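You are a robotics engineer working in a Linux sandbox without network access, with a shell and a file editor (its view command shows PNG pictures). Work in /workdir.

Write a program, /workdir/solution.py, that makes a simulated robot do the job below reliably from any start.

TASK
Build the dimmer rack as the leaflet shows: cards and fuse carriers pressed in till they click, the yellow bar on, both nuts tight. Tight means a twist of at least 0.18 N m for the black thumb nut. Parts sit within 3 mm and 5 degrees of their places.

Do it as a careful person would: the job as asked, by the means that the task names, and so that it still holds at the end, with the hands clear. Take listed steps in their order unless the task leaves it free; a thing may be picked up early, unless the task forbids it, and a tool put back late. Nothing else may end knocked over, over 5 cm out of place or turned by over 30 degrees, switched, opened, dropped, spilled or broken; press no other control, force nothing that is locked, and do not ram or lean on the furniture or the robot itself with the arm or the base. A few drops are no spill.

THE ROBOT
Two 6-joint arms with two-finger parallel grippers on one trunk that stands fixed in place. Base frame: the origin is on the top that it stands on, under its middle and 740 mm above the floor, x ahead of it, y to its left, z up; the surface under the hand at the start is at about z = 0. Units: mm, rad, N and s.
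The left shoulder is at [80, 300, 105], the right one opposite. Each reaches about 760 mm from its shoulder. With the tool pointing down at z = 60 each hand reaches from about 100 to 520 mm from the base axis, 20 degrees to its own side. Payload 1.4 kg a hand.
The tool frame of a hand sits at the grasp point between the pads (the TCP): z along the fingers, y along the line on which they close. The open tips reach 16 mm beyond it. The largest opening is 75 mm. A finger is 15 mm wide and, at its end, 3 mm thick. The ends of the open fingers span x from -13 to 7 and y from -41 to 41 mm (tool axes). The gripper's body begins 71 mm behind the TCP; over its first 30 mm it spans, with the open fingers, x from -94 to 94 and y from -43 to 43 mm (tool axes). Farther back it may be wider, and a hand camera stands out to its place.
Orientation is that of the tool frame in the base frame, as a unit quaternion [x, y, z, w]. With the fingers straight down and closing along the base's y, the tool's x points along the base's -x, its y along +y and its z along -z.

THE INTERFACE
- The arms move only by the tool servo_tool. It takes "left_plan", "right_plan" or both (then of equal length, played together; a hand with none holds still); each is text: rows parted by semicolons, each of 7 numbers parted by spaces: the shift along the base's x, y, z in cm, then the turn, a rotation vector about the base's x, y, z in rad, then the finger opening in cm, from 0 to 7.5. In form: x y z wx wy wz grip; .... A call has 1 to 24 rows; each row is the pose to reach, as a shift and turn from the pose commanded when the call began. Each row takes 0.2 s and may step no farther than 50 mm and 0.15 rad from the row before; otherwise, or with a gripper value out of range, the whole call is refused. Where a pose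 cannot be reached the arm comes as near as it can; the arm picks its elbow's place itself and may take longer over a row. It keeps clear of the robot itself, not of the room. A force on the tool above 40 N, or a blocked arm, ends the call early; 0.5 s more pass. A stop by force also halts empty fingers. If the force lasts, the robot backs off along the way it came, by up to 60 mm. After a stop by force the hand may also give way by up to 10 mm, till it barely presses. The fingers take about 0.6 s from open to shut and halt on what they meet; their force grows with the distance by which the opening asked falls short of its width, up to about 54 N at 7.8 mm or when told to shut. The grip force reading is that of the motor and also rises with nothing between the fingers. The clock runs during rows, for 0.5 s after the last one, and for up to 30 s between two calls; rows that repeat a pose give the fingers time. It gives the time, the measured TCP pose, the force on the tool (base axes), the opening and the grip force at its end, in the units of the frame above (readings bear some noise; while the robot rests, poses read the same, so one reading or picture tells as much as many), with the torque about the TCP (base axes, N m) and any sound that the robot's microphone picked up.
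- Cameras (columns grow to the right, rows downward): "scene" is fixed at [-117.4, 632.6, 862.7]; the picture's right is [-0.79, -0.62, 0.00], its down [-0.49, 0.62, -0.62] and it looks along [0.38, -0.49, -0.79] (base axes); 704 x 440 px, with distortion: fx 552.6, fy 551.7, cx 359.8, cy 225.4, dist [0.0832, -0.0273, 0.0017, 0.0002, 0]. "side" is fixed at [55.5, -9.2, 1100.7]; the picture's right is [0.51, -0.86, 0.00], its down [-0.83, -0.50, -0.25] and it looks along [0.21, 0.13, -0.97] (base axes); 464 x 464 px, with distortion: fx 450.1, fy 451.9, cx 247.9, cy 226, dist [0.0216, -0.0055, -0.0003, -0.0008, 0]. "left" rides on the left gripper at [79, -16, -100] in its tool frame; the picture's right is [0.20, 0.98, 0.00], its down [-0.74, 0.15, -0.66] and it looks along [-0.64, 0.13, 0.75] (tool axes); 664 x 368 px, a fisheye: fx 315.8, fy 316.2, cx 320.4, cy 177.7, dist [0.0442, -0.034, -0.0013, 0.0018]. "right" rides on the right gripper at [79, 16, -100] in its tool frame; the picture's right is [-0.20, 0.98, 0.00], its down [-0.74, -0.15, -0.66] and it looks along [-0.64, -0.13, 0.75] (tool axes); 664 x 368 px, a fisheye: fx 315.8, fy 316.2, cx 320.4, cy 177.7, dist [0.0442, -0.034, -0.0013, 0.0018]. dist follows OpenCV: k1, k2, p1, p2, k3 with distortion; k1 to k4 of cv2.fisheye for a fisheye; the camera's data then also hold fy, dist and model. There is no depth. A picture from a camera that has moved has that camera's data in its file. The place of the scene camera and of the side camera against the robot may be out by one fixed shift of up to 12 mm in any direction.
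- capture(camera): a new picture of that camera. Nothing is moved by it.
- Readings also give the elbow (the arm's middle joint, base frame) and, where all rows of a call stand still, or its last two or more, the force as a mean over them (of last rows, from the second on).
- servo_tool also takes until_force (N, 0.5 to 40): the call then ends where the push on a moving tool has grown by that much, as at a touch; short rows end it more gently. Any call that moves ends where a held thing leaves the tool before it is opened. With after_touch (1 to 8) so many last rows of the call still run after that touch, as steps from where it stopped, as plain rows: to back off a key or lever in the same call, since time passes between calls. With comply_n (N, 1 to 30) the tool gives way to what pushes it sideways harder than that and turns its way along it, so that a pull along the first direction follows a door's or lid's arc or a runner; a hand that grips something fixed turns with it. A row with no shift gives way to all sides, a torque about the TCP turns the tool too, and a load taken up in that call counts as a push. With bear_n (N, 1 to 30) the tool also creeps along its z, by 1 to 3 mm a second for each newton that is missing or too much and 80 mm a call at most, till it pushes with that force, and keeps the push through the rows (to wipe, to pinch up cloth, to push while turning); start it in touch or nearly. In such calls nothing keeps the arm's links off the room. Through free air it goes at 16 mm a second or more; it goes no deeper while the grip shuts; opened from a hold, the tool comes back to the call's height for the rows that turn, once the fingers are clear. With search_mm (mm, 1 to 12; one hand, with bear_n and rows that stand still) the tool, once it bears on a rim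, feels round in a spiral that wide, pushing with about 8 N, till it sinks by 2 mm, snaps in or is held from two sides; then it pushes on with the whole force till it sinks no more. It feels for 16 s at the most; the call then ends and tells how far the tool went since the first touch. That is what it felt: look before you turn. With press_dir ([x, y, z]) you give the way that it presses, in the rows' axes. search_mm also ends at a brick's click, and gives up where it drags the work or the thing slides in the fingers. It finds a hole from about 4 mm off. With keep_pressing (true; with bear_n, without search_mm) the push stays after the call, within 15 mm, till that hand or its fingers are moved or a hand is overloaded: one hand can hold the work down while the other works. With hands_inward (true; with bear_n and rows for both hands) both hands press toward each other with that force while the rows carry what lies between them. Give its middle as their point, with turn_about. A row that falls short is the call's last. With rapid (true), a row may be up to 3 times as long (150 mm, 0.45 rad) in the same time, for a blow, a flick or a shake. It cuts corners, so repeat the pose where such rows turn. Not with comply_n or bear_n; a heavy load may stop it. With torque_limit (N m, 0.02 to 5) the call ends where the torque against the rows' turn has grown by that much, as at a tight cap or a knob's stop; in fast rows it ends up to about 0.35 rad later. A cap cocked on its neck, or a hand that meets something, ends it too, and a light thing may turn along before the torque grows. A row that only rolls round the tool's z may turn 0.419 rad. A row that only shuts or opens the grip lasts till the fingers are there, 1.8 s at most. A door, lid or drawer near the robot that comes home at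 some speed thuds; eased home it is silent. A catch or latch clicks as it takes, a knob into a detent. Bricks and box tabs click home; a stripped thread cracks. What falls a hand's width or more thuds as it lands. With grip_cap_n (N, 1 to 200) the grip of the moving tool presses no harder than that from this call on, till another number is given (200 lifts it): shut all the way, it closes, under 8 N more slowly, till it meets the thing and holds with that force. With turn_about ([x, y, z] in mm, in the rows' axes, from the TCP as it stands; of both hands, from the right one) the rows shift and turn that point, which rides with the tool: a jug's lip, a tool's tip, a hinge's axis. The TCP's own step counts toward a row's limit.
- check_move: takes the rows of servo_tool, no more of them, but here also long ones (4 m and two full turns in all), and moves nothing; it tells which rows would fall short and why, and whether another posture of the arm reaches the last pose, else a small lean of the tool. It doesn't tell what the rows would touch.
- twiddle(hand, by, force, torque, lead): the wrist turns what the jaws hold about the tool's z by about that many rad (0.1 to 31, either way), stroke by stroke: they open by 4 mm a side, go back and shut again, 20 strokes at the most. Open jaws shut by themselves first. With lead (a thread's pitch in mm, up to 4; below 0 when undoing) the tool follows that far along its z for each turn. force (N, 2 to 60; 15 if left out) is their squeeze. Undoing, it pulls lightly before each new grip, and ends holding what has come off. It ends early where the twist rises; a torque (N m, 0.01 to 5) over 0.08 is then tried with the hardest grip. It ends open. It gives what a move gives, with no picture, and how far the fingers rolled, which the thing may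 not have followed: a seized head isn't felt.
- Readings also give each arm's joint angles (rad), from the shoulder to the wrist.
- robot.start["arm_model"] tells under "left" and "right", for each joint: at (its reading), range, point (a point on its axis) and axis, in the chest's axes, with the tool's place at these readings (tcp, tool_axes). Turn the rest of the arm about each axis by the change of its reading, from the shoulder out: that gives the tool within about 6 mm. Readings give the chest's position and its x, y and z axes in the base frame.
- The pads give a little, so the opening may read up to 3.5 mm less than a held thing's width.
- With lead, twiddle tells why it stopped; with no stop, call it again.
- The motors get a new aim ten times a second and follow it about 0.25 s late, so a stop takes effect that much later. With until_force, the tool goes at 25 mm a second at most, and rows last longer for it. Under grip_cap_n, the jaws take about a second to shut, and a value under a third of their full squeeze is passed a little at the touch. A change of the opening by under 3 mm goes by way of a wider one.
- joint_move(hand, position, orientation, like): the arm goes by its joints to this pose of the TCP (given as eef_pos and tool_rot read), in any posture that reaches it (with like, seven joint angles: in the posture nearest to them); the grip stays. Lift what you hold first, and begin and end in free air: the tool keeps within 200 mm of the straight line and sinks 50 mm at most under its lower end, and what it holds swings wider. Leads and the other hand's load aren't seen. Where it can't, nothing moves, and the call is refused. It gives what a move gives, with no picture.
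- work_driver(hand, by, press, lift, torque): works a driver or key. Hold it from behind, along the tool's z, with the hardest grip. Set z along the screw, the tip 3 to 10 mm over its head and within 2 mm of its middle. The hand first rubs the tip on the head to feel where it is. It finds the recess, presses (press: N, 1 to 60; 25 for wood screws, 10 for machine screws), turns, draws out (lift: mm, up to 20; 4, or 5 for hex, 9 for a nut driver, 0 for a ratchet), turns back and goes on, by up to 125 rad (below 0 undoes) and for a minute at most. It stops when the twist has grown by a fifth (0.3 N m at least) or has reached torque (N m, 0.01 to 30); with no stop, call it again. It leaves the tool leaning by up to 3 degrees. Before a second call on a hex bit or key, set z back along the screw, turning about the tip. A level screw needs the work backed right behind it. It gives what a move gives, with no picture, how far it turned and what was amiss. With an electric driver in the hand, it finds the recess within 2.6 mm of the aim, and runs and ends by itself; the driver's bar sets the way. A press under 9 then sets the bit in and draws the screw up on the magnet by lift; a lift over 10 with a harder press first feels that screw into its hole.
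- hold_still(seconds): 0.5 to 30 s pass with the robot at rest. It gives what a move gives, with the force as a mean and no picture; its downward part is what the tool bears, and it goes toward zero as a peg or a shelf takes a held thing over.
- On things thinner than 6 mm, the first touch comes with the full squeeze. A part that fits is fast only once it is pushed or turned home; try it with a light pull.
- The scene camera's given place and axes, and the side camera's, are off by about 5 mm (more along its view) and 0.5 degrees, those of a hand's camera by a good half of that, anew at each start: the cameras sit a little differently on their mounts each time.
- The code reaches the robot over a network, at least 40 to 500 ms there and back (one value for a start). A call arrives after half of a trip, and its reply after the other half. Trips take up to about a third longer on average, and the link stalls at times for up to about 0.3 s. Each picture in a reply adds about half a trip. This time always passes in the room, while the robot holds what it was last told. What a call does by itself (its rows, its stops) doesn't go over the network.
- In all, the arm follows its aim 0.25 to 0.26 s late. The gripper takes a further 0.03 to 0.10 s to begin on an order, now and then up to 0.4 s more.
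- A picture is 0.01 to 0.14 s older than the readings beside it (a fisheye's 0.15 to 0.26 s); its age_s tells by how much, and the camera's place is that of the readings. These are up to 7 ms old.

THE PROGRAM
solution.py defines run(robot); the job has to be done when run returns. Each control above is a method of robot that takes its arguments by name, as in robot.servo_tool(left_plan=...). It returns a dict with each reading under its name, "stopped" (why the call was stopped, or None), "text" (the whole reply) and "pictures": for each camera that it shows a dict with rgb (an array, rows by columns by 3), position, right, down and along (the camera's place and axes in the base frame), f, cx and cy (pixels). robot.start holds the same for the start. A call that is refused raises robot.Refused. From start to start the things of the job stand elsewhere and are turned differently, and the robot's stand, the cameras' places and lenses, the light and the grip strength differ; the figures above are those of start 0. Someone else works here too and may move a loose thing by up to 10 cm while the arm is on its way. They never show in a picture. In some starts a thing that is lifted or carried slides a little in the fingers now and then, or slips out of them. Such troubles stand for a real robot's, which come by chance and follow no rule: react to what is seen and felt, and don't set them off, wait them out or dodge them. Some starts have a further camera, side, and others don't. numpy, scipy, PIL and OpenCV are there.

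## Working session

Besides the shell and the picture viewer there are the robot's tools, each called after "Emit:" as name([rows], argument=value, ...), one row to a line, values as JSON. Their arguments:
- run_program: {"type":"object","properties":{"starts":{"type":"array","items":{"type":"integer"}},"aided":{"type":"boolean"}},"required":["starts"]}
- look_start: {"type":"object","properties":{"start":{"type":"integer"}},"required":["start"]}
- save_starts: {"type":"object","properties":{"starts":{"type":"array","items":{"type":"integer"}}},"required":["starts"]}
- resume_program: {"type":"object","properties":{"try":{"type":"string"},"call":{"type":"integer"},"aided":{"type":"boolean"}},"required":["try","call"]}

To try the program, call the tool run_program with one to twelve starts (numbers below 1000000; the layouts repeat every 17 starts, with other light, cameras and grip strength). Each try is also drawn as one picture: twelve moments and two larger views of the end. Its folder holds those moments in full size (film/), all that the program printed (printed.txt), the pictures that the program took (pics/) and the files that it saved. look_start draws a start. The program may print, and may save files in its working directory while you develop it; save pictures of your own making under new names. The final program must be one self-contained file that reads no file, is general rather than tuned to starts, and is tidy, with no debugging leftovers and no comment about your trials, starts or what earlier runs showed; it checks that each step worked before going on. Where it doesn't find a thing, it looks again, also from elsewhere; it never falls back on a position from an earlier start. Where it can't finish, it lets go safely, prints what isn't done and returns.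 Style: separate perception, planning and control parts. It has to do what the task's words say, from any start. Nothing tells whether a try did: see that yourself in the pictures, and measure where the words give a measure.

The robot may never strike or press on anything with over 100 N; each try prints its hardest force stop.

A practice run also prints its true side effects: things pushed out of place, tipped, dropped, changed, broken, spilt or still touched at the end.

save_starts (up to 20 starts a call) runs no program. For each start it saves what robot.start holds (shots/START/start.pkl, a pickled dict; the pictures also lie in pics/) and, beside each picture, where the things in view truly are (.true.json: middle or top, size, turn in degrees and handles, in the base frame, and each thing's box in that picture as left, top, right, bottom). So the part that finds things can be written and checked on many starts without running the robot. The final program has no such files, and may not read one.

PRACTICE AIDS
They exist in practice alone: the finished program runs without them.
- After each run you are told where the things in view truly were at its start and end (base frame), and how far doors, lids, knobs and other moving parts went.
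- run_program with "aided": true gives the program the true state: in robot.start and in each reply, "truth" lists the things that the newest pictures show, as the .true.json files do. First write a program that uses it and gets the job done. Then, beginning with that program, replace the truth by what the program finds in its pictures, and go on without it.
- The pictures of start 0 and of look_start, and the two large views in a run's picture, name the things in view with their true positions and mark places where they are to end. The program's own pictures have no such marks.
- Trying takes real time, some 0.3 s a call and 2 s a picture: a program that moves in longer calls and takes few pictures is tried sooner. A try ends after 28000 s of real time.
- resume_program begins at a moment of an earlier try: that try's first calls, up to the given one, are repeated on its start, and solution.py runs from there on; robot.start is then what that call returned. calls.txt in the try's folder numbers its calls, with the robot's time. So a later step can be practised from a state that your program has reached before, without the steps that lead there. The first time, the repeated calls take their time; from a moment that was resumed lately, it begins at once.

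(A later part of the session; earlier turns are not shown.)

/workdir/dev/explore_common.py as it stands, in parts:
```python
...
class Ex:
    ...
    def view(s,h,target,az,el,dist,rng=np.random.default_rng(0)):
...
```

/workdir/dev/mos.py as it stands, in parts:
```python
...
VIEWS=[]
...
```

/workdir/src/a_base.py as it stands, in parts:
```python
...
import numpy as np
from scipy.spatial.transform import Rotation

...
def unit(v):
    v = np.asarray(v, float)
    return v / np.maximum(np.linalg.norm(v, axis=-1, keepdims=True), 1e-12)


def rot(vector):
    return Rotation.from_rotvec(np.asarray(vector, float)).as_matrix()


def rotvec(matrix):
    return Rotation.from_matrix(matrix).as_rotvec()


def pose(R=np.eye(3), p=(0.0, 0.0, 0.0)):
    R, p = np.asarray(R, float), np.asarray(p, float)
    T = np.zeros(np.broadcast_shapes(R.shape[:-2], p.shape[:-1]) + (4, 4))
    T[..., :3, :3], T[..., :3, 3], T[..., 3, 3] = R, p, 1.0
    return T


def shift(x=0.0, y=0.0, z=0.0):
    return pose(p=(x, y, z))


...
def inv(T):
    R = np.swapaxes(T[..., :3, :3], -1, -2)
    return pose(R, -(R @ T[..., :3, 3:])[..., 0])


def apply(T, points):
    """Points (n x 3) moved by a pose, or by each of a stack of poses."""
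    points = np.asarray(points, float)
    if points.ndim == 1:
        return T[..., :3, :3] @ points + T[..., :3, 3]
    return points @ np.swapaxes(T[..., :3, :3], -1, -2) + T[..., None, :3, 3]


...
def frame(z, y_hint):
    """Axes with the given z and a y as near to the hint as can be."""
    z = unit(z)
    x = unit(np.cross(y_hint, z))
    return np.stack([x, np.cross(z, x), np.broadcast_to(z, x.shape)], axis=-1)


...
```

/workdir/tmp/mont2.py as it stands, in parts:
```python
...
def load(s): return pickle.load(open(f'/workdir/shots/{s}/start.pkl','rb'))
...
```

```bash
cd /workdir; sed -i 's/^from scipy.spatial.transform import Rotation/from scipy import ndimage\nfrom scipy.spatial import ConvexHull\nfrom scipy.spatial.transform import Rotation/' src/a_base.py
cat > src/b_shapes.py <<'E'


# =====================================================================================
# Shapes of the kit, the bench and the robot, as unions of convex solids.
# The world frame lies on the bench under the middle of the kitting board, x ahead, z up.
# =====================================================================================

BOARD, MAT, GREY, BLACK, BLUE, RED, GREEN, PCB, YELLOW, ORANGE, PINK, METAL, ANY = range(13)


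class Solid:
    """A convex solid. Its corners give its faces and edges; the top face may have a colour of its own."""

    def __init__(self, corners, colour, top=None, round_=False, traced=True):
        self.corners, self.traced = np.asarray(corners, float), traced
        planes = ConvexHull(self.corners).equations
        self.planes = planes[np.sort(np.unique(planes.round(4) + 0.0, axis=0, return_index=True)[1])]
        self.on_face = np.abs(self.corners @ self.planes[:, :3].T + self.planes[:, 3]).T < 1e-3
        self.colours = np.where(self.planes[:, 2] > 0.99, colour if top is None else top, colour)
        self.edges = []
        for i, j in zip(*np.where(np.triu(self.on_face.astype(int) @ self.on_face.T, 1) == 2)):
            a, b = self.corners[self.on_face[i] & self.on_face[j]]
            smooth = round_ and self.planes[i, :3] @ self.planes[j, :3] > 0.8
            self.edges.append((a, b, self.planes[i, :3], self.planes[j, :3], smooth))

    def surface(self, step, rng):
        """Points spread over the faces: place, normal, colour and the area that each stands for."""
        rows = []
        for plane, on, colour in zip(self.planes, self.on_face, self.colours):
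            corners = self.corners[on]
            along = max((corners[k] - corners[k - 1] for k in range(len(corners))), key=np.linalg.norm)
            along = min((b - a for a, b, n1, n2, _ in self.edges if max(n1 @ plane[:3], n2 @ plane[:3]) > 0.999),
                        key=lambda edge: -abs(unit(edge) @ along))
            axes = frame(plane[:3], along)
            flat = corners @ axes
            low, size = flat.min(axis=0), np.ptp(flat, axis=0)
            counts = np.maximum(np.round(size[:2] / step), 1).astype(int)
            grid = (np.stack(np.meshgrid(*map(np.arange, counts)), -1).reshape(-1, 2)
                    + rng.uniform(0.15, 0.85, (counts.prod(), 2)))
            points = (low + np.c_[grid * size[:2] / counts, np.zeros(len(grid))]) @ axes.T
            inside = (points @ self.planes[:, :3].T + self.planes[:, 3]).max(axis=1) < 1e-2
            rows += [(*p, *plane[:3], colour, size[0] * size[1] / len(grid)) for p in points[inside]]
        return rows


def box(x, y, z, colour, **more):
    return Solid([(a, b, c) for a in x for b in y for c in z], colour, **more)


def cylinder(x, y, radius, z, colour, sides=16, **more):
    angles = np.arange(sides) * 2 * math.pi / sides
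    radius *= 2 / (1 + math.cos(math.pi / sides))
    return Solid([(x + radius * math.cos(a), y + radius * math.sin(a), c) for a in angles for c in z],
                 colour, round_=True, **more)


class Body:
    """A rigid thing: its solids, points along its edges, and rays and distances against it."""

    def __init__(self, solids, edge_step=4.0):
        self.solids = solids
        self.planes = np.concatenate([s.planes for s in solids]).astype(np.float32)
        self.colours = np.concatenate([s.colours for s in solids])
        self.first = np.cumsum([0] + [len(s.planes) for s in solids])
        self.low = np.array([s.corners.min(axis=0) for s in solids])
        self.high = np.array([s.corners.max(axis=0) for s in solids])
        self.corners = np.concatenate([s.corners for s in solids])
        self.middle = (self.low.min(axis=0) + self.high.max(axis=0)) / 2
        self.radius = np.linalg.norm(self.corners - self.middle, axis=1).max()
        rows = np.zeros((0, 13))
        for a, b, n1, n2, smooth in (edge for s in solids if s.traced for edge in s.edges):
            count = max(int(round(np.linalg.norm(b - a) / edge_step)), 1)
            points = a + np.outer((np.arange(count) + 0.5) / count, b - a)
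            rows = np.r_[rows, np.c_[points, np.tile(np.r_[unit(b - a), n1, n2, smooth], (count, 1))]]
        rows = rows[self.distance(rows[:, :3] + 0.2 * (rows[:, 6:9] + rows[:, 9:12]), 2.0) > 0]
        self.edge, self.tangent, self.smooth = rows[:, :3], rows[:, 3:6], rows[:, 12] > 0
        self.sides = rows[:, 6:12].reshape(-1, 2, 3)

    def distance(self, points, within=60.0):
        """Signed distance of points from the body (never too large), at most the given bound."""
        flat = np.asarray(points, np.float32).reshape(-1, 3)
        best = np.full(len(flat), within, np.float32)
        if len(flat):
            x, y, z = np.ascontiguousarray(flat.T)
            low, high = self.low - within, self.high + within
            for k in np.where(((low < flat.max(axis=0)) & (high > flat.min(axis=0))).all(axis=1))[0]:
                near = np.flatnonzero((z < high[k, 2]) & (y > low[k, 1]) & (y < high[k, 1])
                                      & (x > low[k, 0]) & (x < high[k, 0]) & (z > low[k, 2]))
                planes = self.planes[self.first[k]:self.first[k + 1]]
                outside = planes[:, :3] @ flat[near].T + planes[:, 3:]
                if len(planes) == 6:
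                    depth = np.linalg.norm(np.maximum(outside, 0), axis=0) + np.minimum(outside.max(axis=0), 0)
                else:
                    depth = outside.max(axis=0)
                best[near] = np.minimum(best[near], depth)
        return best.reshape(np.shape(points)[:-1])

    def cast(self, origin, rays):
        """How far unit rays from one point go till they meet the body, and which face they meet."""
        depth, face = np.full(len(rays), np.inf), np.zeros(len(rays), int)
        rays = np.asarray(rays, np.float32)
        to_solid = (self.low + self.high) / 2 - origin
        spare = (to_solid ** 2).sum(axis=1) - ((self.high - self.low) ** 2).sum(axis=1) / 4
        aimed = to_solid.astype(np.float32) @ rays.T > np.where(spare > 0, np.sqrt(abs(spare)), -np.inf)[:, None]
        for k in np.where(aimed.any(axis=1))[0]:
            near = np.flatnonzero(aimed[k])
            planes = self.planes[self.first[k]:self.first[k + 1]]
            slope = planes[:, :3] @ rays[near].T + 1e-12
            reach = -(planes[:, :3] @ origin + planes[:, 3])[:, None] / slope
            entry = np.where(slope < 0, reach, -np.inf)
            enters = entry.max(axis=0)
            hit = (enters > 0) & (enters < np.where(slope > 0, reach, np.inf).min(axis=0)) & (enters < depth[near])
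            depth[near[hit]], face[near[hit]] = enters[hit], self.first[k] + entry[:, hit].argmax(axis=0)
        return depth, face

    def surface(self, step):
        """Rows of place, normal, colour and area for points on the outside of the body."""
        rng = np.random.default_rng(0)
        rows = np.array([row for s in self.solids for row in s.surface(step, rng)])
        return rows[self.distance(rows[:, :3] + 0.3 * rows[:, 3:6], 2.0) > 0]


SLOT_X, SLOT_Y, SEAT_Z = -24.0, (60.0, 30.0, 0.0, -30.0, -60.0), 20.0
RACK_TOP, GUIDE_TOP = 102.0, 100.0
STUDS, STUD_TOP = ((-66.0, 105.0), (-66.0, -105.0)), 123.0
SOCKETS, SOCKET_TOP = ((-110.0, 50.0), (-110.0, 0.0), (-110.0, -50.0)), 50.0
BOARD_TOP = 8.0
HANDLE, HANDLE_HALF = np.array([10.0, 0.0, 91.0]), np.array([22.0, 6.0, 9.0])


def fixture_solids():
    """The kitting board with its holders, and the rack's case on it."""
    solids = [box((-150, 150), (-380, 380), (0, BOARD_TOP), BLACK, top=BOARD),
              box((-132, 32), (-120, 120), (BOARD_TOP, 18), GREY),
              box((-130, -80), (-80, 80), (18, 30), GREY),
              box((-80, -76), (-80, 80), (18, GUIDE_TOP), GREY, top=METAL),
              box((28, 32), (-80, 80), (18, GUIDE_TOP), GREY, top=METAL),
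              box((-76, 28), (-80, 80), (18, 20), PCB, traced=False)]
    for side in (1, -1):
        solids.append(box((-80, 32), (80 * side, 120 * side), (18, RACK_TOP), GREY))
        for x in ((-139, -112), (13, 39)):
            solids.append(box(x, (101 * side, 127 * side), (BOARD_TOP, 14), GREY, traced=False))
    solids += [cylinder(x, y, 3, (RACK_TOP, STUD_TOP), METAL, sides=8) for x, y in STUDS]
    solids += [cylinder(x, y, 9, (30, SOCKET_TOP), BLACK) for x, y in SOCKETS]
    solids += [box(x, (y + side * 4, y + side * 8), (20, GUIDE_TOP), METAL)
               for y in SLOT_Y for side in (1, -1) for x in ((-76, -70.5), (22.5, 28))]
    solids += [box((x - 6, x + 6), (y - 6, y + 6), (BOARD_TOP, 44), GREY)
               for y in (310, 250, 190, -190, -250) for x in (44, -54)]
    solids += [box((-134, -106), (y - 4, y + 4), (BOARD_TOP, 22), GREY, traced=False) for y in (182, 322)]
    solids += [cylinder(-115, y, 10, (BOARD_TOP, 30), PINK) for y in (-265, -300, -335)]
    solids += [cylinder(-115, y, 2.5, (BOARD_TOP, 20), GREY, sides=8, traced=False) for y in (-165, -220)]
    return solids


def card_solids(colour):
    """A card upright: x along its plate, y out of its solder side, z up from the end of its connector."""
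    solids = [box((-50, 50), (-1, 1), (10, 80), PCB),
              box((-36, 12), (-2, 2), (0, 10), YELLOW),
              box((-56, 56), (-13, 13), (80, 82), colour),
              box(*zip(HANDLE - HANDLE_HALF, HANDLE + HANDLE_HALF), colour)]
    return solids + [box((-38, 36), (-5 if colour == GREEN else -14, -1), (20, 66), ANY, traced=False)]


def finger_solids(side, grow=0.0):
    """One finger in the tool's axes, its gripping face at y = 0."""
    def wedge(*levels):
        return Solid([(x, y * side, z) for z, back, front, thick in levels
                      for x in (back - grow, front + grow) for y in (-grow, thick + grow)], ANY)
    tip, neck = (13 + grow, -4, 5, 2.5), (-12, -30, 7, 8)
    return [wedge(tip, neck), wedge(neck, (-40, -62, 10, 20)), wedge((-40, -92, 10, 22), (-66, -92, 14, 30))]


FIXTURE = Body(fixture_solids(), edge_step=6.0)
ROOM = Body([box((-425, 425), (-600, 600), (-200, 0), MAT, traced=False),
             box((425, 900), (-1200, 1200), (-200, 1500), ANY, traced=False),
             box((-1200, 900), (-1200, -600), (-200, 1500), ANY, traced=False),
             box((-425, 425), (610, 1400), (-200, 5), ANY, traced=False)])
LEAFLET = Body([Solid([(x, y, z) for y in (-210, 210) for x, z in ((-96, 0), (96, 0), (96, 265))],
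                      ANY, traced=False)])
SHAPES = {
    "power card": Body(card_solids(RED)),
    "control card": Body(card_solids(GREEN)),
    "triac card": Body(card_solids(BLUE)),
    "fuse carrier": Body([cylinder(0, 0, 8, (22, 39.9), BLACK), cylinder(0, 0, 6, (39.9, 40), ORANGE),
                          cylinder(0, 0, 2.5, (0, 22), METAL, sides=8)], edge_step=2.5),
    "nut": Body([cylinder(0, 0, 13, (5, 15), BLACK, sides=20), cylinder(0, 0, 7, (0, 5), BLACK, sides=12)],
                edge_step=2.5),
    "bar": Body([box((-7, 7), (-118, 118), (0, 10), YELLOW)]
                + [cylinder(0, y, 3.5, (10, 10.05), ANY, sides=12) for y in (105, -105)]),
}
CARDS = ("power card", "control card", "triac card")
E
cat > src/c_view.py <<'E'


# =====================================================================================
# Perception, part 1: pictures of the hand cameras, their colours and their edges
# =====================================================================================

# Colours as blobs in (log red / green, log blue / green, log green), the board being white:
# colour, weight, middle, spread of each, and the three correlations.
COLOUR_BLOBS = np.array([
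    (BOARD, 1.0, 0.0, 0.0, -0.05, 0.03, 0.03, 0.18, 0, 0, 0),
    (MAT, 1.0, -0.30, 0.24, -0.35, 0.05, 0.05, 0.2, 0, 0, 0),
    (GREY, 1.0, -0.02, 0.08, -0.8, 0.04, 0.06, 0.4, 0, 0, 0),
    (BLACK, 1.0, 0.0, 0.04, -1.35, 0.05, 0.06, 0.4, 0, 0, 0),
    (BLUE, 1.0, -0.45, 0.50, -0.8, 0.14, 0.12, 0.4, 0, 0, 0),
    (RED, 1.0, 0.8, 0.0, -1.0, 0.2, 0.08, 0.4, 0, 0, 0),
    (GREEN, 1.0, -0.5, -0.5, -0.5, 0.14, 0.14, 0.35, 0, 0, 0),
    (PCB, 0.8, -0.6, -0.35, -0.6, 0.18, 0.13, 0.4, 0, 0, 0),
    (PCB, 0.2, -0.25, -0.15, -0.1, 0.12, 0.08, 0.3, 0, 0, 0),
    (YELLOW, 1.0, 0.2, -0.8, -0.2, 0.1, 0.3, 0.4, 0, 0, 0),
    (ORANGE, 1.0, 0.45, -0.5, -0.35, 0.1, 0.2, 0.3, 0, 0, 0),
    (PINK, 1.0, 0.4, 0.1, -0.4, 0.1, 0.06, 0.3, 0, 0, 0),
    (METAL, 1.0, 0.0, 0.0, 0.0, 0.05, 0.06, 0.4, 0, 0, 0),
])
COLOUR_SHARES = np.array([0.25, 0.25, 0.15, 0.1, 0.03, 0.02, 0.02, 0.08, 0.02, 0.01, 0.01, 0.03], np.float32)


def colour_features(rgb, white):
    logs = np.log(np.asarray(rgb, np.float32) / np.float32(white) + np.float32(0.05))
    return np.stack([logs[..., 0] - logs[..., 1], logs[..., 2] - logs[..., 1], logs[..., 1]], axis=-1)


def colour_likelihood(rgb, white):
    """How well pixels fit each colour; the last entry stands for an unknown colour."""
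    features = colour_features(rgb, white).reshape(-1, 3)
    fits = np.zeros((ANY + 1, len(features)), np.float32)
    for colour, weight, *rest in COLOUR_BLOBS:
        a, b, c = rest[6:]
        root = np.linalg.cholesky(np.array([[1, a, b], [a, 1, c], [b, c, 1]]) * np.outer(rest[3:6], rest[3:6]))
        off = np.float32(np.linalg.inv(root)) @ (features - np.float32(rest[:3])).T
        tail = 1 / (1 + (off * off).sum(axis=0) / 5)
        fits[int(colour)] += np.float32(weight / root.diagonal().prod()) * (tail * tail) ** 2
    fits[ANY] = COLOUR_SHARES @ fits[:ANY] + 0.3
    return fits.T.reshape(np.shape(rgb)[:-1] + (ANY + 1,))


class Lens:
    """A fisheye lens."""

    def __init__(self, picture):
        self.focal = np.array([picture["f"], picture["fy"]], np.float32)
        self.centre = np.array([picture["cx"], picture["cy"]], np.float32)
        self.k = [np.float32(k) for k in picture["dist"]]
        self.size = np.array(picture["rgb"].shape[1::-1])

    def stretch(self, angle):
        s, k = angle * angle, self.k
        return 1 + s * (k[0] + s * (k[1] + s * (k[2] + s * k[3])))

    def project(self, points):
        out = np.sqrt(points[..., 0] ** 2 + points[..., 1] ** 2) + 1e-6
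        angle = np.minimum(np.arctan2(out, points[..., 2]), 1.5)
        return self.centre + self.focal * points[..., :2] * (angle * self.stretch(angle) / out)[..., None]

    def rays(self, pixels):
        flat = (pixels - self.centre) / self.focal
        out = angle = np.linalg.norm(flat, axis=-1, keepdims=True) + 1e-9
        for _ in range(5):
            angle = out / self.stretch(angle)
        return np.concatenate([flat / out * np.sin(angle), np.cos(angle)], axis=-1)

    def sees(self, pixels, border=3):
        return ((pixels > border) & (pixels < self.size - 1 - border)).all(axis=-1) & (
            np.linalg.norm((pixels - self.centre) / self.focal, axis=-1) < 1.0)


def cast(things, origin, rays):
    """Depth, colour and face number where rays first meet any of the things (pairs of body and pose)."""
    depth, colour, face = np.full(len(rays), np.inf), np.full(len(rays), ANY), np.full(len(rays), -1)
    for number, (body, T) in enumerate(things):
        reach, met = body.cast(apply(inv(T), origin), rays @ T[:3, :3])
        nearer = reach < depth
        depth[nearer], colour[nearer] = reach[nearer], body.colours[met[nearer]]
        face[nearer] = 10000 * number + met[nearer]
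    return depth, colour, face


class View:
    """One picture of a hand camera, with all that is known about how it was taken."""

    def __init__(self, rgb, lens, white, camera, robot_parts=()):
        self.rgb, self.lens, self.white = rgb, lens, white
        self.camera, self.robot_parts = camera, list(robot_parts)

    def sample(self, pixels):
        return cv2.remap(self.rgb.astype(np.float32), pixels.astype(np.float32), None, cv2.INTER_LINEAR,
                         borderMode=cv2.BORDER_REPLICATE)

    def outline(self, body, T, others):
        """The body's edge points that should show: index, pixel, normal, colours on both sides."""
        to_camera = inv(self.camera) @ T
        points = apply(to_camera, body.edge)
        facing = np.einsum("ijk,ik->ij", body.sides, unit(inv(to_camera)[:3, 3] - body.edge)) > 0
        pixels = self.lens.project(points)
        along = self.lens.project(points + body.tangent @ to_camera[:3, :3].T) - pixels
        clear = np.linalg.norm(along, axis=1) * np.linalg.norm(points, axis=1) > 0.3 * self.lens.focal[0]
        index = np.flatnonzero(clear & self.lens.sees(pixels) & facing.any(axis=1)
                               & ~(body.smooth & facing.all(axis=1)))
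        pixels, normals = pixels[index], unit(along[index]) @ [[0, 1], [-1, 0]]
        probes = pixels + np.multiply.outer([0, -0.9, 0.9], normals)
        depth, colour, face = (a.reshape(3, -1) for a in cast(
            [(body, T)] + list(others) + self.robot_parts, self.camera[:3, 3],
            self.lens.rays(probes.reshape(-1, 2)) @ self.camera[:3, :3].T))
        span = np.linalg.norm(points[index], axis=1)
        shown = (depth[0] > span - 0.6) & (depth[1:].min(axis=0) > span - 12) & (face[1] != face[2])
        return index[shown], pixels[shown], normals[shown], colour[1:, shown].T

    def find_edges(self, body, T, others, reach):
        """Seeks the body's edges within so many pixels. Gives for each edge point its place on the body,
        the plane through the camera on which it was seen, and how good the match is (0 to 1)."""
        index, pixels, normals, colours = self.outline(body, T, others)
        if not len(index):
            return np.zeros((0, 3)), np.zeros((0, 3)), np.zeros(0)
        step = 0.5 if reach < 6 else 1.0
        pad, half = int(3 / step), int(round(0.5 / step + 0.01))
        offsets = np.arange(-int(reach / step) - pad, int(reach / step) + pad + 1) * step
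        line = pixels[:, None] + offsets[:, None] * normals[:, None]
        beside = (normals @ [[0, 1], [-1, 0]])[:, None]
        rgb = (self.sample(line) + self.sample(line + beside) + self.sample(line - beside)) / 3
        level = ndimage.uniform_filter1d(rgb.mean(axis=2), 2 * pad + 1, axis=1) + 0.25 * np.mean(self.white)
        jump = np.linalg.norm(np.roll(rgb, -half, axis=1) - np.roll(rgb, half, axis=1), axis=2) / (2 * half * step)
        fits = colour_likelihood(rgb, self.white)
        odds = np.take_along_axis(fits, colours[:, None, :], axis=2)
        known = colours != ANY
        rival = np.where((colours[:, 0] != colours[:, 1])[:, None, None], odds[..., ::-1], 0) + fits[..., ANY:]
        belief = ndimage.uniform_filter1d(odds / (odds + 0.5 * rival), pad - 1, axis=1)
        before, after = np.roll(belief, pad // 2, axis=1), np.roll(belief, -(pad // 2), axis=1)
        change = np.clip(((before - after) * [1, -1] * known[:, None]).sum(axis=2)
                         / np.maximum(known.sum(axis=1), 1)[:, None], 0, 1)
        match = np.where((colours[:, 0] == colours[:, 1])[:, None],
                         0.5 * before[..., 0] * after[..., 0], 0.12 + change) * known.any(axis=1)[:, None]
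        peak = (jump >= np.roll(jump, 1, axis=1)) & (jump > np.roll(jump, -1, axis=1))
        score = (np.minimum(match * 1.3, 1) * np.tanh(jump / level / 0.12) * peak)[:, pad:-pad]
        best = (score * np.exp(-0.7 * (offsets[pad:-pad] / reach) ** 2)).argmax(axis=1)
        rows = np.arange(len(index))
        low, middle, high = (jump[rows, best + pad + k] for k in (-1, 0, 1))
        fine = np.clip(0.5 * (high - low) / np.maximum(2 * middle - low - high, 1e-6), -0.5, 0.5)
        found = pixels + (offsets[best + pad] + fine * step)[:, None] * normals
        planes = unit(np.cross(self.lens.rays(found), self.lens.rays(found + beside[:, 0])))
        return body.edge[index], planes, score[rows, best]


def edge_rows(to_camera, points, planes, focal):
    """Misfit of edge points in pixels, and how it changes with a shift and a turn in the body's axes."""
    seen = apply(to_camera, points)
    scale = focal / np.linalg.norm(seen, axis=1)
    pull = planes @ to_camera[:3, :3] * scale[:, None]
    return (planes * seen).sum(axis=1) * scale, np.c_[pull, np.cross(points, pull)]


def nudge(T, step):
    return T @ pose(rot(step[3:]), step[:3])


def fit_pose(body, T, views, others=(), reaches=(8, 5, 3, 2), trust=(10.0, 0.2)):
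    """Moves a body till its edges lie on those in the views, held to its first pose by a loose spring.
    Gives the pose, the share of its edges that were found there, and the information matrix."""
    first, spring = T, np.diag(np.repeat(1 / np.square(trust), 3))
    pivot = np.eye(6)
    pivot[:3, 3:] = np.cross(np.eye(3), body.middle).T
    spring = pivot.T @ spring @ pivot
    for reach in reaches:
        found = [view.find_edges(body, T, others, reach) for view in views]
        quality = np.concatenate([f[2] for f in found])
        for _ in range(4):
            rows = [edge_rows(inv(v.camera) @ T, f[0], f[1], v.lens.focal[0]) for v, f in zip(views, found)]
            misfit, slopes = (np.concatenate(part) for part in zip(*rows))
            weights = quality ** 2 / (1 + (misfit / max(reach / 4, 0.6)) ** 2) / max(reach / 3, 1)
            information = slopes.T @ (slopes * weights[:, None])
            off = inv(first) @ T
            pulled = spring @ np.r_[off[:3, 3], rotvec(off[:3, :3])]
            T = nudge(T, -np.linalg.solve(information + spring, slopes.T @ (weights * misfit) + pulled))
    share = (np.minimum(quality / 0.3, 1) * (abs(misfit) < 1.2)).sum() / (len(misfit) + 5)
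    return T, share, information
E
cat > dev/geo.py <<'E'
import sys
exec(open('/workdir/dev/mos.py').read())
for f in('b_shapes','c_view'): exec(open(f'/workdir/src/{f}.py').read())
LENS=Lens(dict(K,rgb=np.zeros((368,664,3))))
WH={('12','left'):(147,145,136),('12','right'):(147,146,138),('0','left'):(138,154,153),('0','right'):(155,150,147)}
def mkview(v,run):
    L=LOGS[run];e=L[v['name'][1]];h=e['cam']
    M=pose(np.array([[.2027,-.7385,-.643],[.9793,.153,.133],[0,-.6567,.7541]]) if h=='left' else np.array([[-.2027,-.7385,-.643],[.9793,-.153,-.133],[0,-.6567,.7541]]),[79,-16.3 if h=='left' else 16.3,-100.4])
    tool=v['T']@inv(M)
    w=View(v['rgb'],LENS,np.array(WH[run,h],float),v['T'],[(FING[s],tool@shift(0,s*37.5,0)) for s in(1,-1)]+[(PALM,tool)]);w.name=v['name'];w.good=v['good'];return w
FING={s:Body(finger_solids(s,3.5)) for s in(1,-1)};PALM=Body([box((-92,16),(-66,66),(-90,-54),ANY)])
LOGS={r:pickle.load(open(f'/workdir/runs/004_start{r}/log.pkl','rb')) for r in('0','12')}
W=[mkview(v,v['name'][0]) for v in VIEWS]
def WV(*n): return [v for v in W if v.name==n][0]
def draw(view,things,others=(),sc=2,gamma=.7):
    im=cv2.resize((255*(view.rgb[...,::-1]/255)**gamma).astype(np.uint8),None,fx=sc,fy=sc,interpolation=cv2.INTER_CUBIC)
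    for k,(b,T) in enumerate(things):
        i,px,n,c=view.outline(b,T,[t for j,t in enumerate(things) if j!=k]+list(others))
        for p in px: cv2.circle(im,tuple(np.round(((p+.5)*sc-.5)*16).astype(int)),12,(255,0,255),-1,cv2.LINE_AA,4)
    return im
I4=np.eye(4)
E
cat > tmp/g.py <<'E'
exec(open('/workdir/dev/geo.py').read())
F=Body(fixture_solids(),2.5)
t=time.time()
for n in(('0',12),('0',15),('12',14),('12',43),('0',27)):
    T,sh,info=fit_pose(FIXTURE,I4,[WV(*n)],[(ROOM,I4)]);print(n,T[:3,3],np.degrees(rotvec(T[:3,:3])),sh,time.time()-t)
a=[draw(WV(*n),[(F,I4)],[(ROOM,I4)])[::-1,::-1][y:y+h] for n,y,h in((('0',12),100,600),(('0',13),230,500),(('0',27),330,380))]
cv2.imwrite('tmp/a.png',np.vstack(a))
E
python3 tmp/g.py
```

```text
('0', 12) [0.04 0.65 0.49] [-0.09  0.01 -0.08] 0.7126733836263953 0.04956626892089844
('0', 15) [0.59 0.6  0.46] [-0.16 -0.05 -0.08] 0.6416685072521369 0.09540748596191406
('12', 14) [-0.   -0.01  0.38] [0.01 0.13 0.05] 0.6561681427468862 0.13841915130615234
('12', 43) [-0.18 -0.47 -0.05] [-0.14 -0.04  0.07] 0.6937203166638917 0.18235421180725098
('0', 27) [ 0.39 -0.66  0.34] [0.06 0.25 0.11] 0.5850201266106567 0.23243951797485352
```

View /workdir/tmp/a.png

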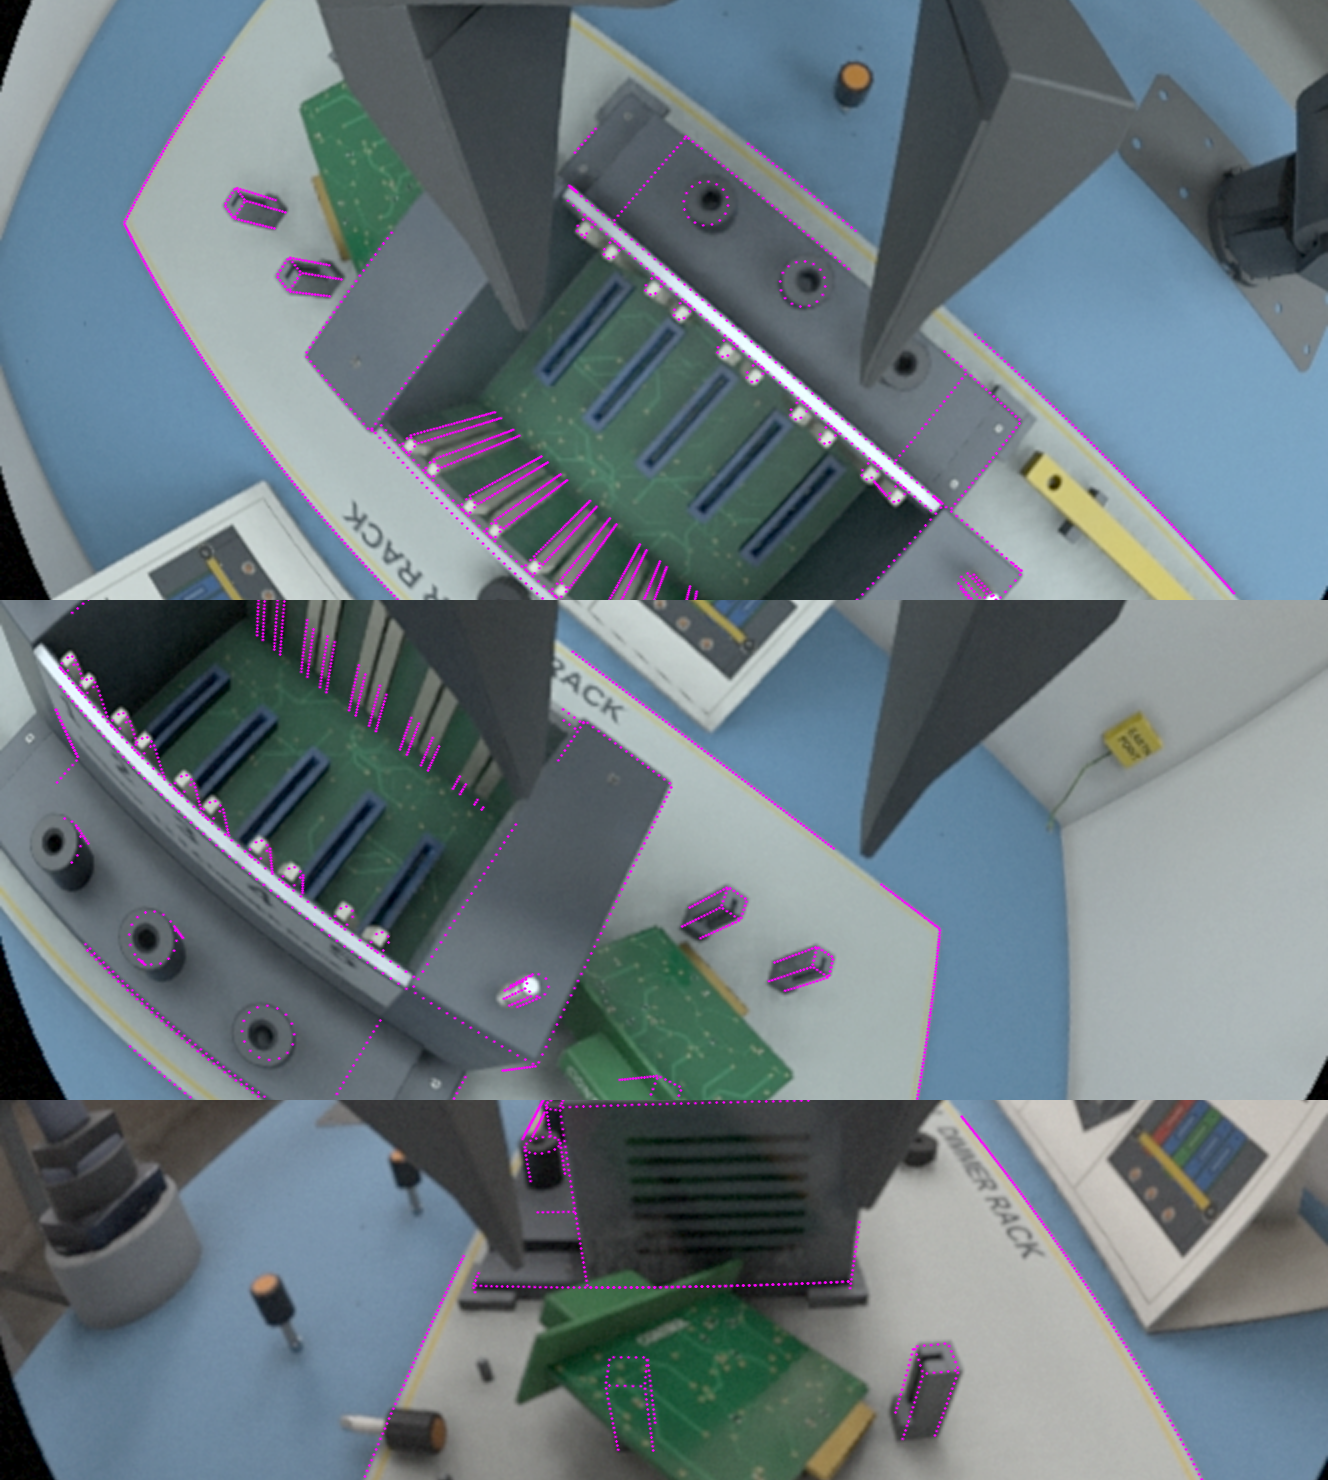

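```bash
cd /workdir && ls -la . src dev runs shots | head -120 && wc -l src/* dev/*
```

```text
.:
total 52
drwxr-xr-x  9 agent agent  4096 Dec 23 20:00 .
drwxr-xr-x 22 root  root   4096 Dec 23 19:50 ..
drwxr-xr-x  2 agent agent  4096 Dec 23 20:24 dev
drwxr-xr-x  2 agent agent  4096 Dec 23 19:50 pics
drwxr-xr-x  6 agent agent  4096 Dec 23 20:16 runs
drwxr-xr-x 27 agent agent  4096 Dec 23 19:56 shots
-rw-r--r--  1 agent agent 10412 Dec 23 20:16 solution.py
drwxr-xr-x  2 agent agent  4096 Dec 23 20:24 src
drwxr-xr-x  3 agent agent  4096 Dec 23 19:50 start0
drwxr-xr-x  2 agent agent  4096 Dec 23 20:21 tmp

dev:
total 48
drwxr-xr-x 2 agent agent 4096 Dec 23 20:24 .
drwxr-xr-x 9 agent agent 4096 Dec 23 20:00 ..
-rw-r--r-- 1 agent agent 5655 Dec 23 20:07 ba.py
-rw-r--r-- 1 agent agent 1686 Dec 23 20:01 ex1.py
-rw-r--r-- 1 agent agent 1137 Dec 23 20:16 ex2.py
-rw-r--r-- 1 agent agent 3683 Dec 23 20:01 explore_common.py
-rw-r--r-- 1 agent agent 2435 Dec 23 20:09 gauge.py
-rw-r--r-- 1 agent agent 1470 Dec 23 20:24 geo.py
-rw-r--r-- 1 agent agent 1841 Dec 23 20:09 kfit.py
-rw-r--r-- 1 agent agent 1781 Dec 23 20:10 mos.py
-rw-r--r-- 1 agent agent  671 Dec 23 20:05 sheet.py

runs:
total 24
drwxr-xr-x 6 agent agent 4096 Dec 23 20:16 .
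drwxr-xr-x 9 agent agent 4096 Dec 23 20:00 ..
drwxr-xr-x 4 agent agent 4096 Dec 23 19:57 003_start0
drwxr-xr-x 4 agent agent 4096 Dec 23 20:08 004_start0
drwxr-xr-x 4 agent agent 4096 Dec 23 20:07 004_start12
drwxr-xr-x 4 agent agent 4096 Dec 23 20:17 005_start0

shots:
total 108
drwxr-xr-x 27 agent agent 4096 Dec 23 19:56 .
drwxr-xr-x  9 agent agent 4096 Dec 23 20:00 ..
drwxr-xr-x  3 agent agent 4096 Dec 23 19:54 0
drwxr-xr-x  3 agent agent 4096 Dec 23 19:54 1
drwxr-xr-x  3 agent agent 4096 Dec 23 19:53 10
drwxr-xr-x  3 agent agent 4096 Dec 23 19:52 11
drwxr-xr-x  3 agent agent 4096 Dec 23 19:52 12
drwxr-xr-x  3 agent agent 4096 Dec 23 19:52 13
drwxr-xr-x  3 agent agent 4096 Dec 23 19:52 14
drwxr-xr-x  3 agent agent 4096 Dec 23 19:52 15
drwxr-xr-x  3 agent agent 4096 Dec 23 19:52 16
drwxr-xr-x  3 agent agent 4096 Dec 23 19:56 17
drwxr-xr-x  3 agent agent 4096 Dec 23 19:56 18
drwxr-xr-x  3 agent agent 4096 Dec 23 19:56 19
drwxr-xr-x  3 agent agent 4096 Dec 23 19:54 2
drwxr-xr-x  3 agent agent 4096 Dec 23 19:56 20
drwxr-xr-x  3 agent agent 4096 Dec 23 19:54 3
drwxr-xr-x  3 agent agent 4096 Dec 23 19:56 34
drwxr-xr-x  3 agent agent 4096 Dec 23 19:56 35
drwxr-xr-x  3 agent agent 4096 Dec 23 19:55 36
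drwxr-xr-x  3 agent agent 4096 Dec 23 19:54 4
drwxr-xr-x  3 agent agent 4096 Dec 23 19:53 5
drwxr-xr-x  3 agent agent 4096 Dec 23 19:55 51
drwxr-xr-x  3 agent agent 4096 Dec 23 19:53 6
drwxr-xr-x  3 agent agent 4096 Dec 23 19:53 7
drwxr-xr-x  3 agent agent 4096 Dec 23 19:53 8
drwxr-xr-x  3 agent agent 4096 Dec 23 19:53 9

src:
total 40
drwxr-xr-x 2 agent agent  4096 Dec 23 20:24 .
drwxr-xr-x 9 agent agent  4096 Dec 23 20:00 ..
-rw-r--r-- 1 agent agent  5655 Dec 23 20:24 a_base.py
-rw-r--r-- 1 agent agent 11115 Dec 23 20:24 b_shapes.py
-rw-r--r-- 1 agent agent 10309 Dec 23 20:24 c_view.py
  150 src/a_base.py
  191 src/b_shapes.py
  183 src/c_view.py
   84 dev/ba.py
   30 dev/ex1.py
   24 dev/ex2.py
   63 dev/explore_common.py
   35 dev/gauge.py
   21 dev/geo.py
   23 dev/kfit.py
   30 dev/mos.py
   10 dev/sheet.py
  844 total
```

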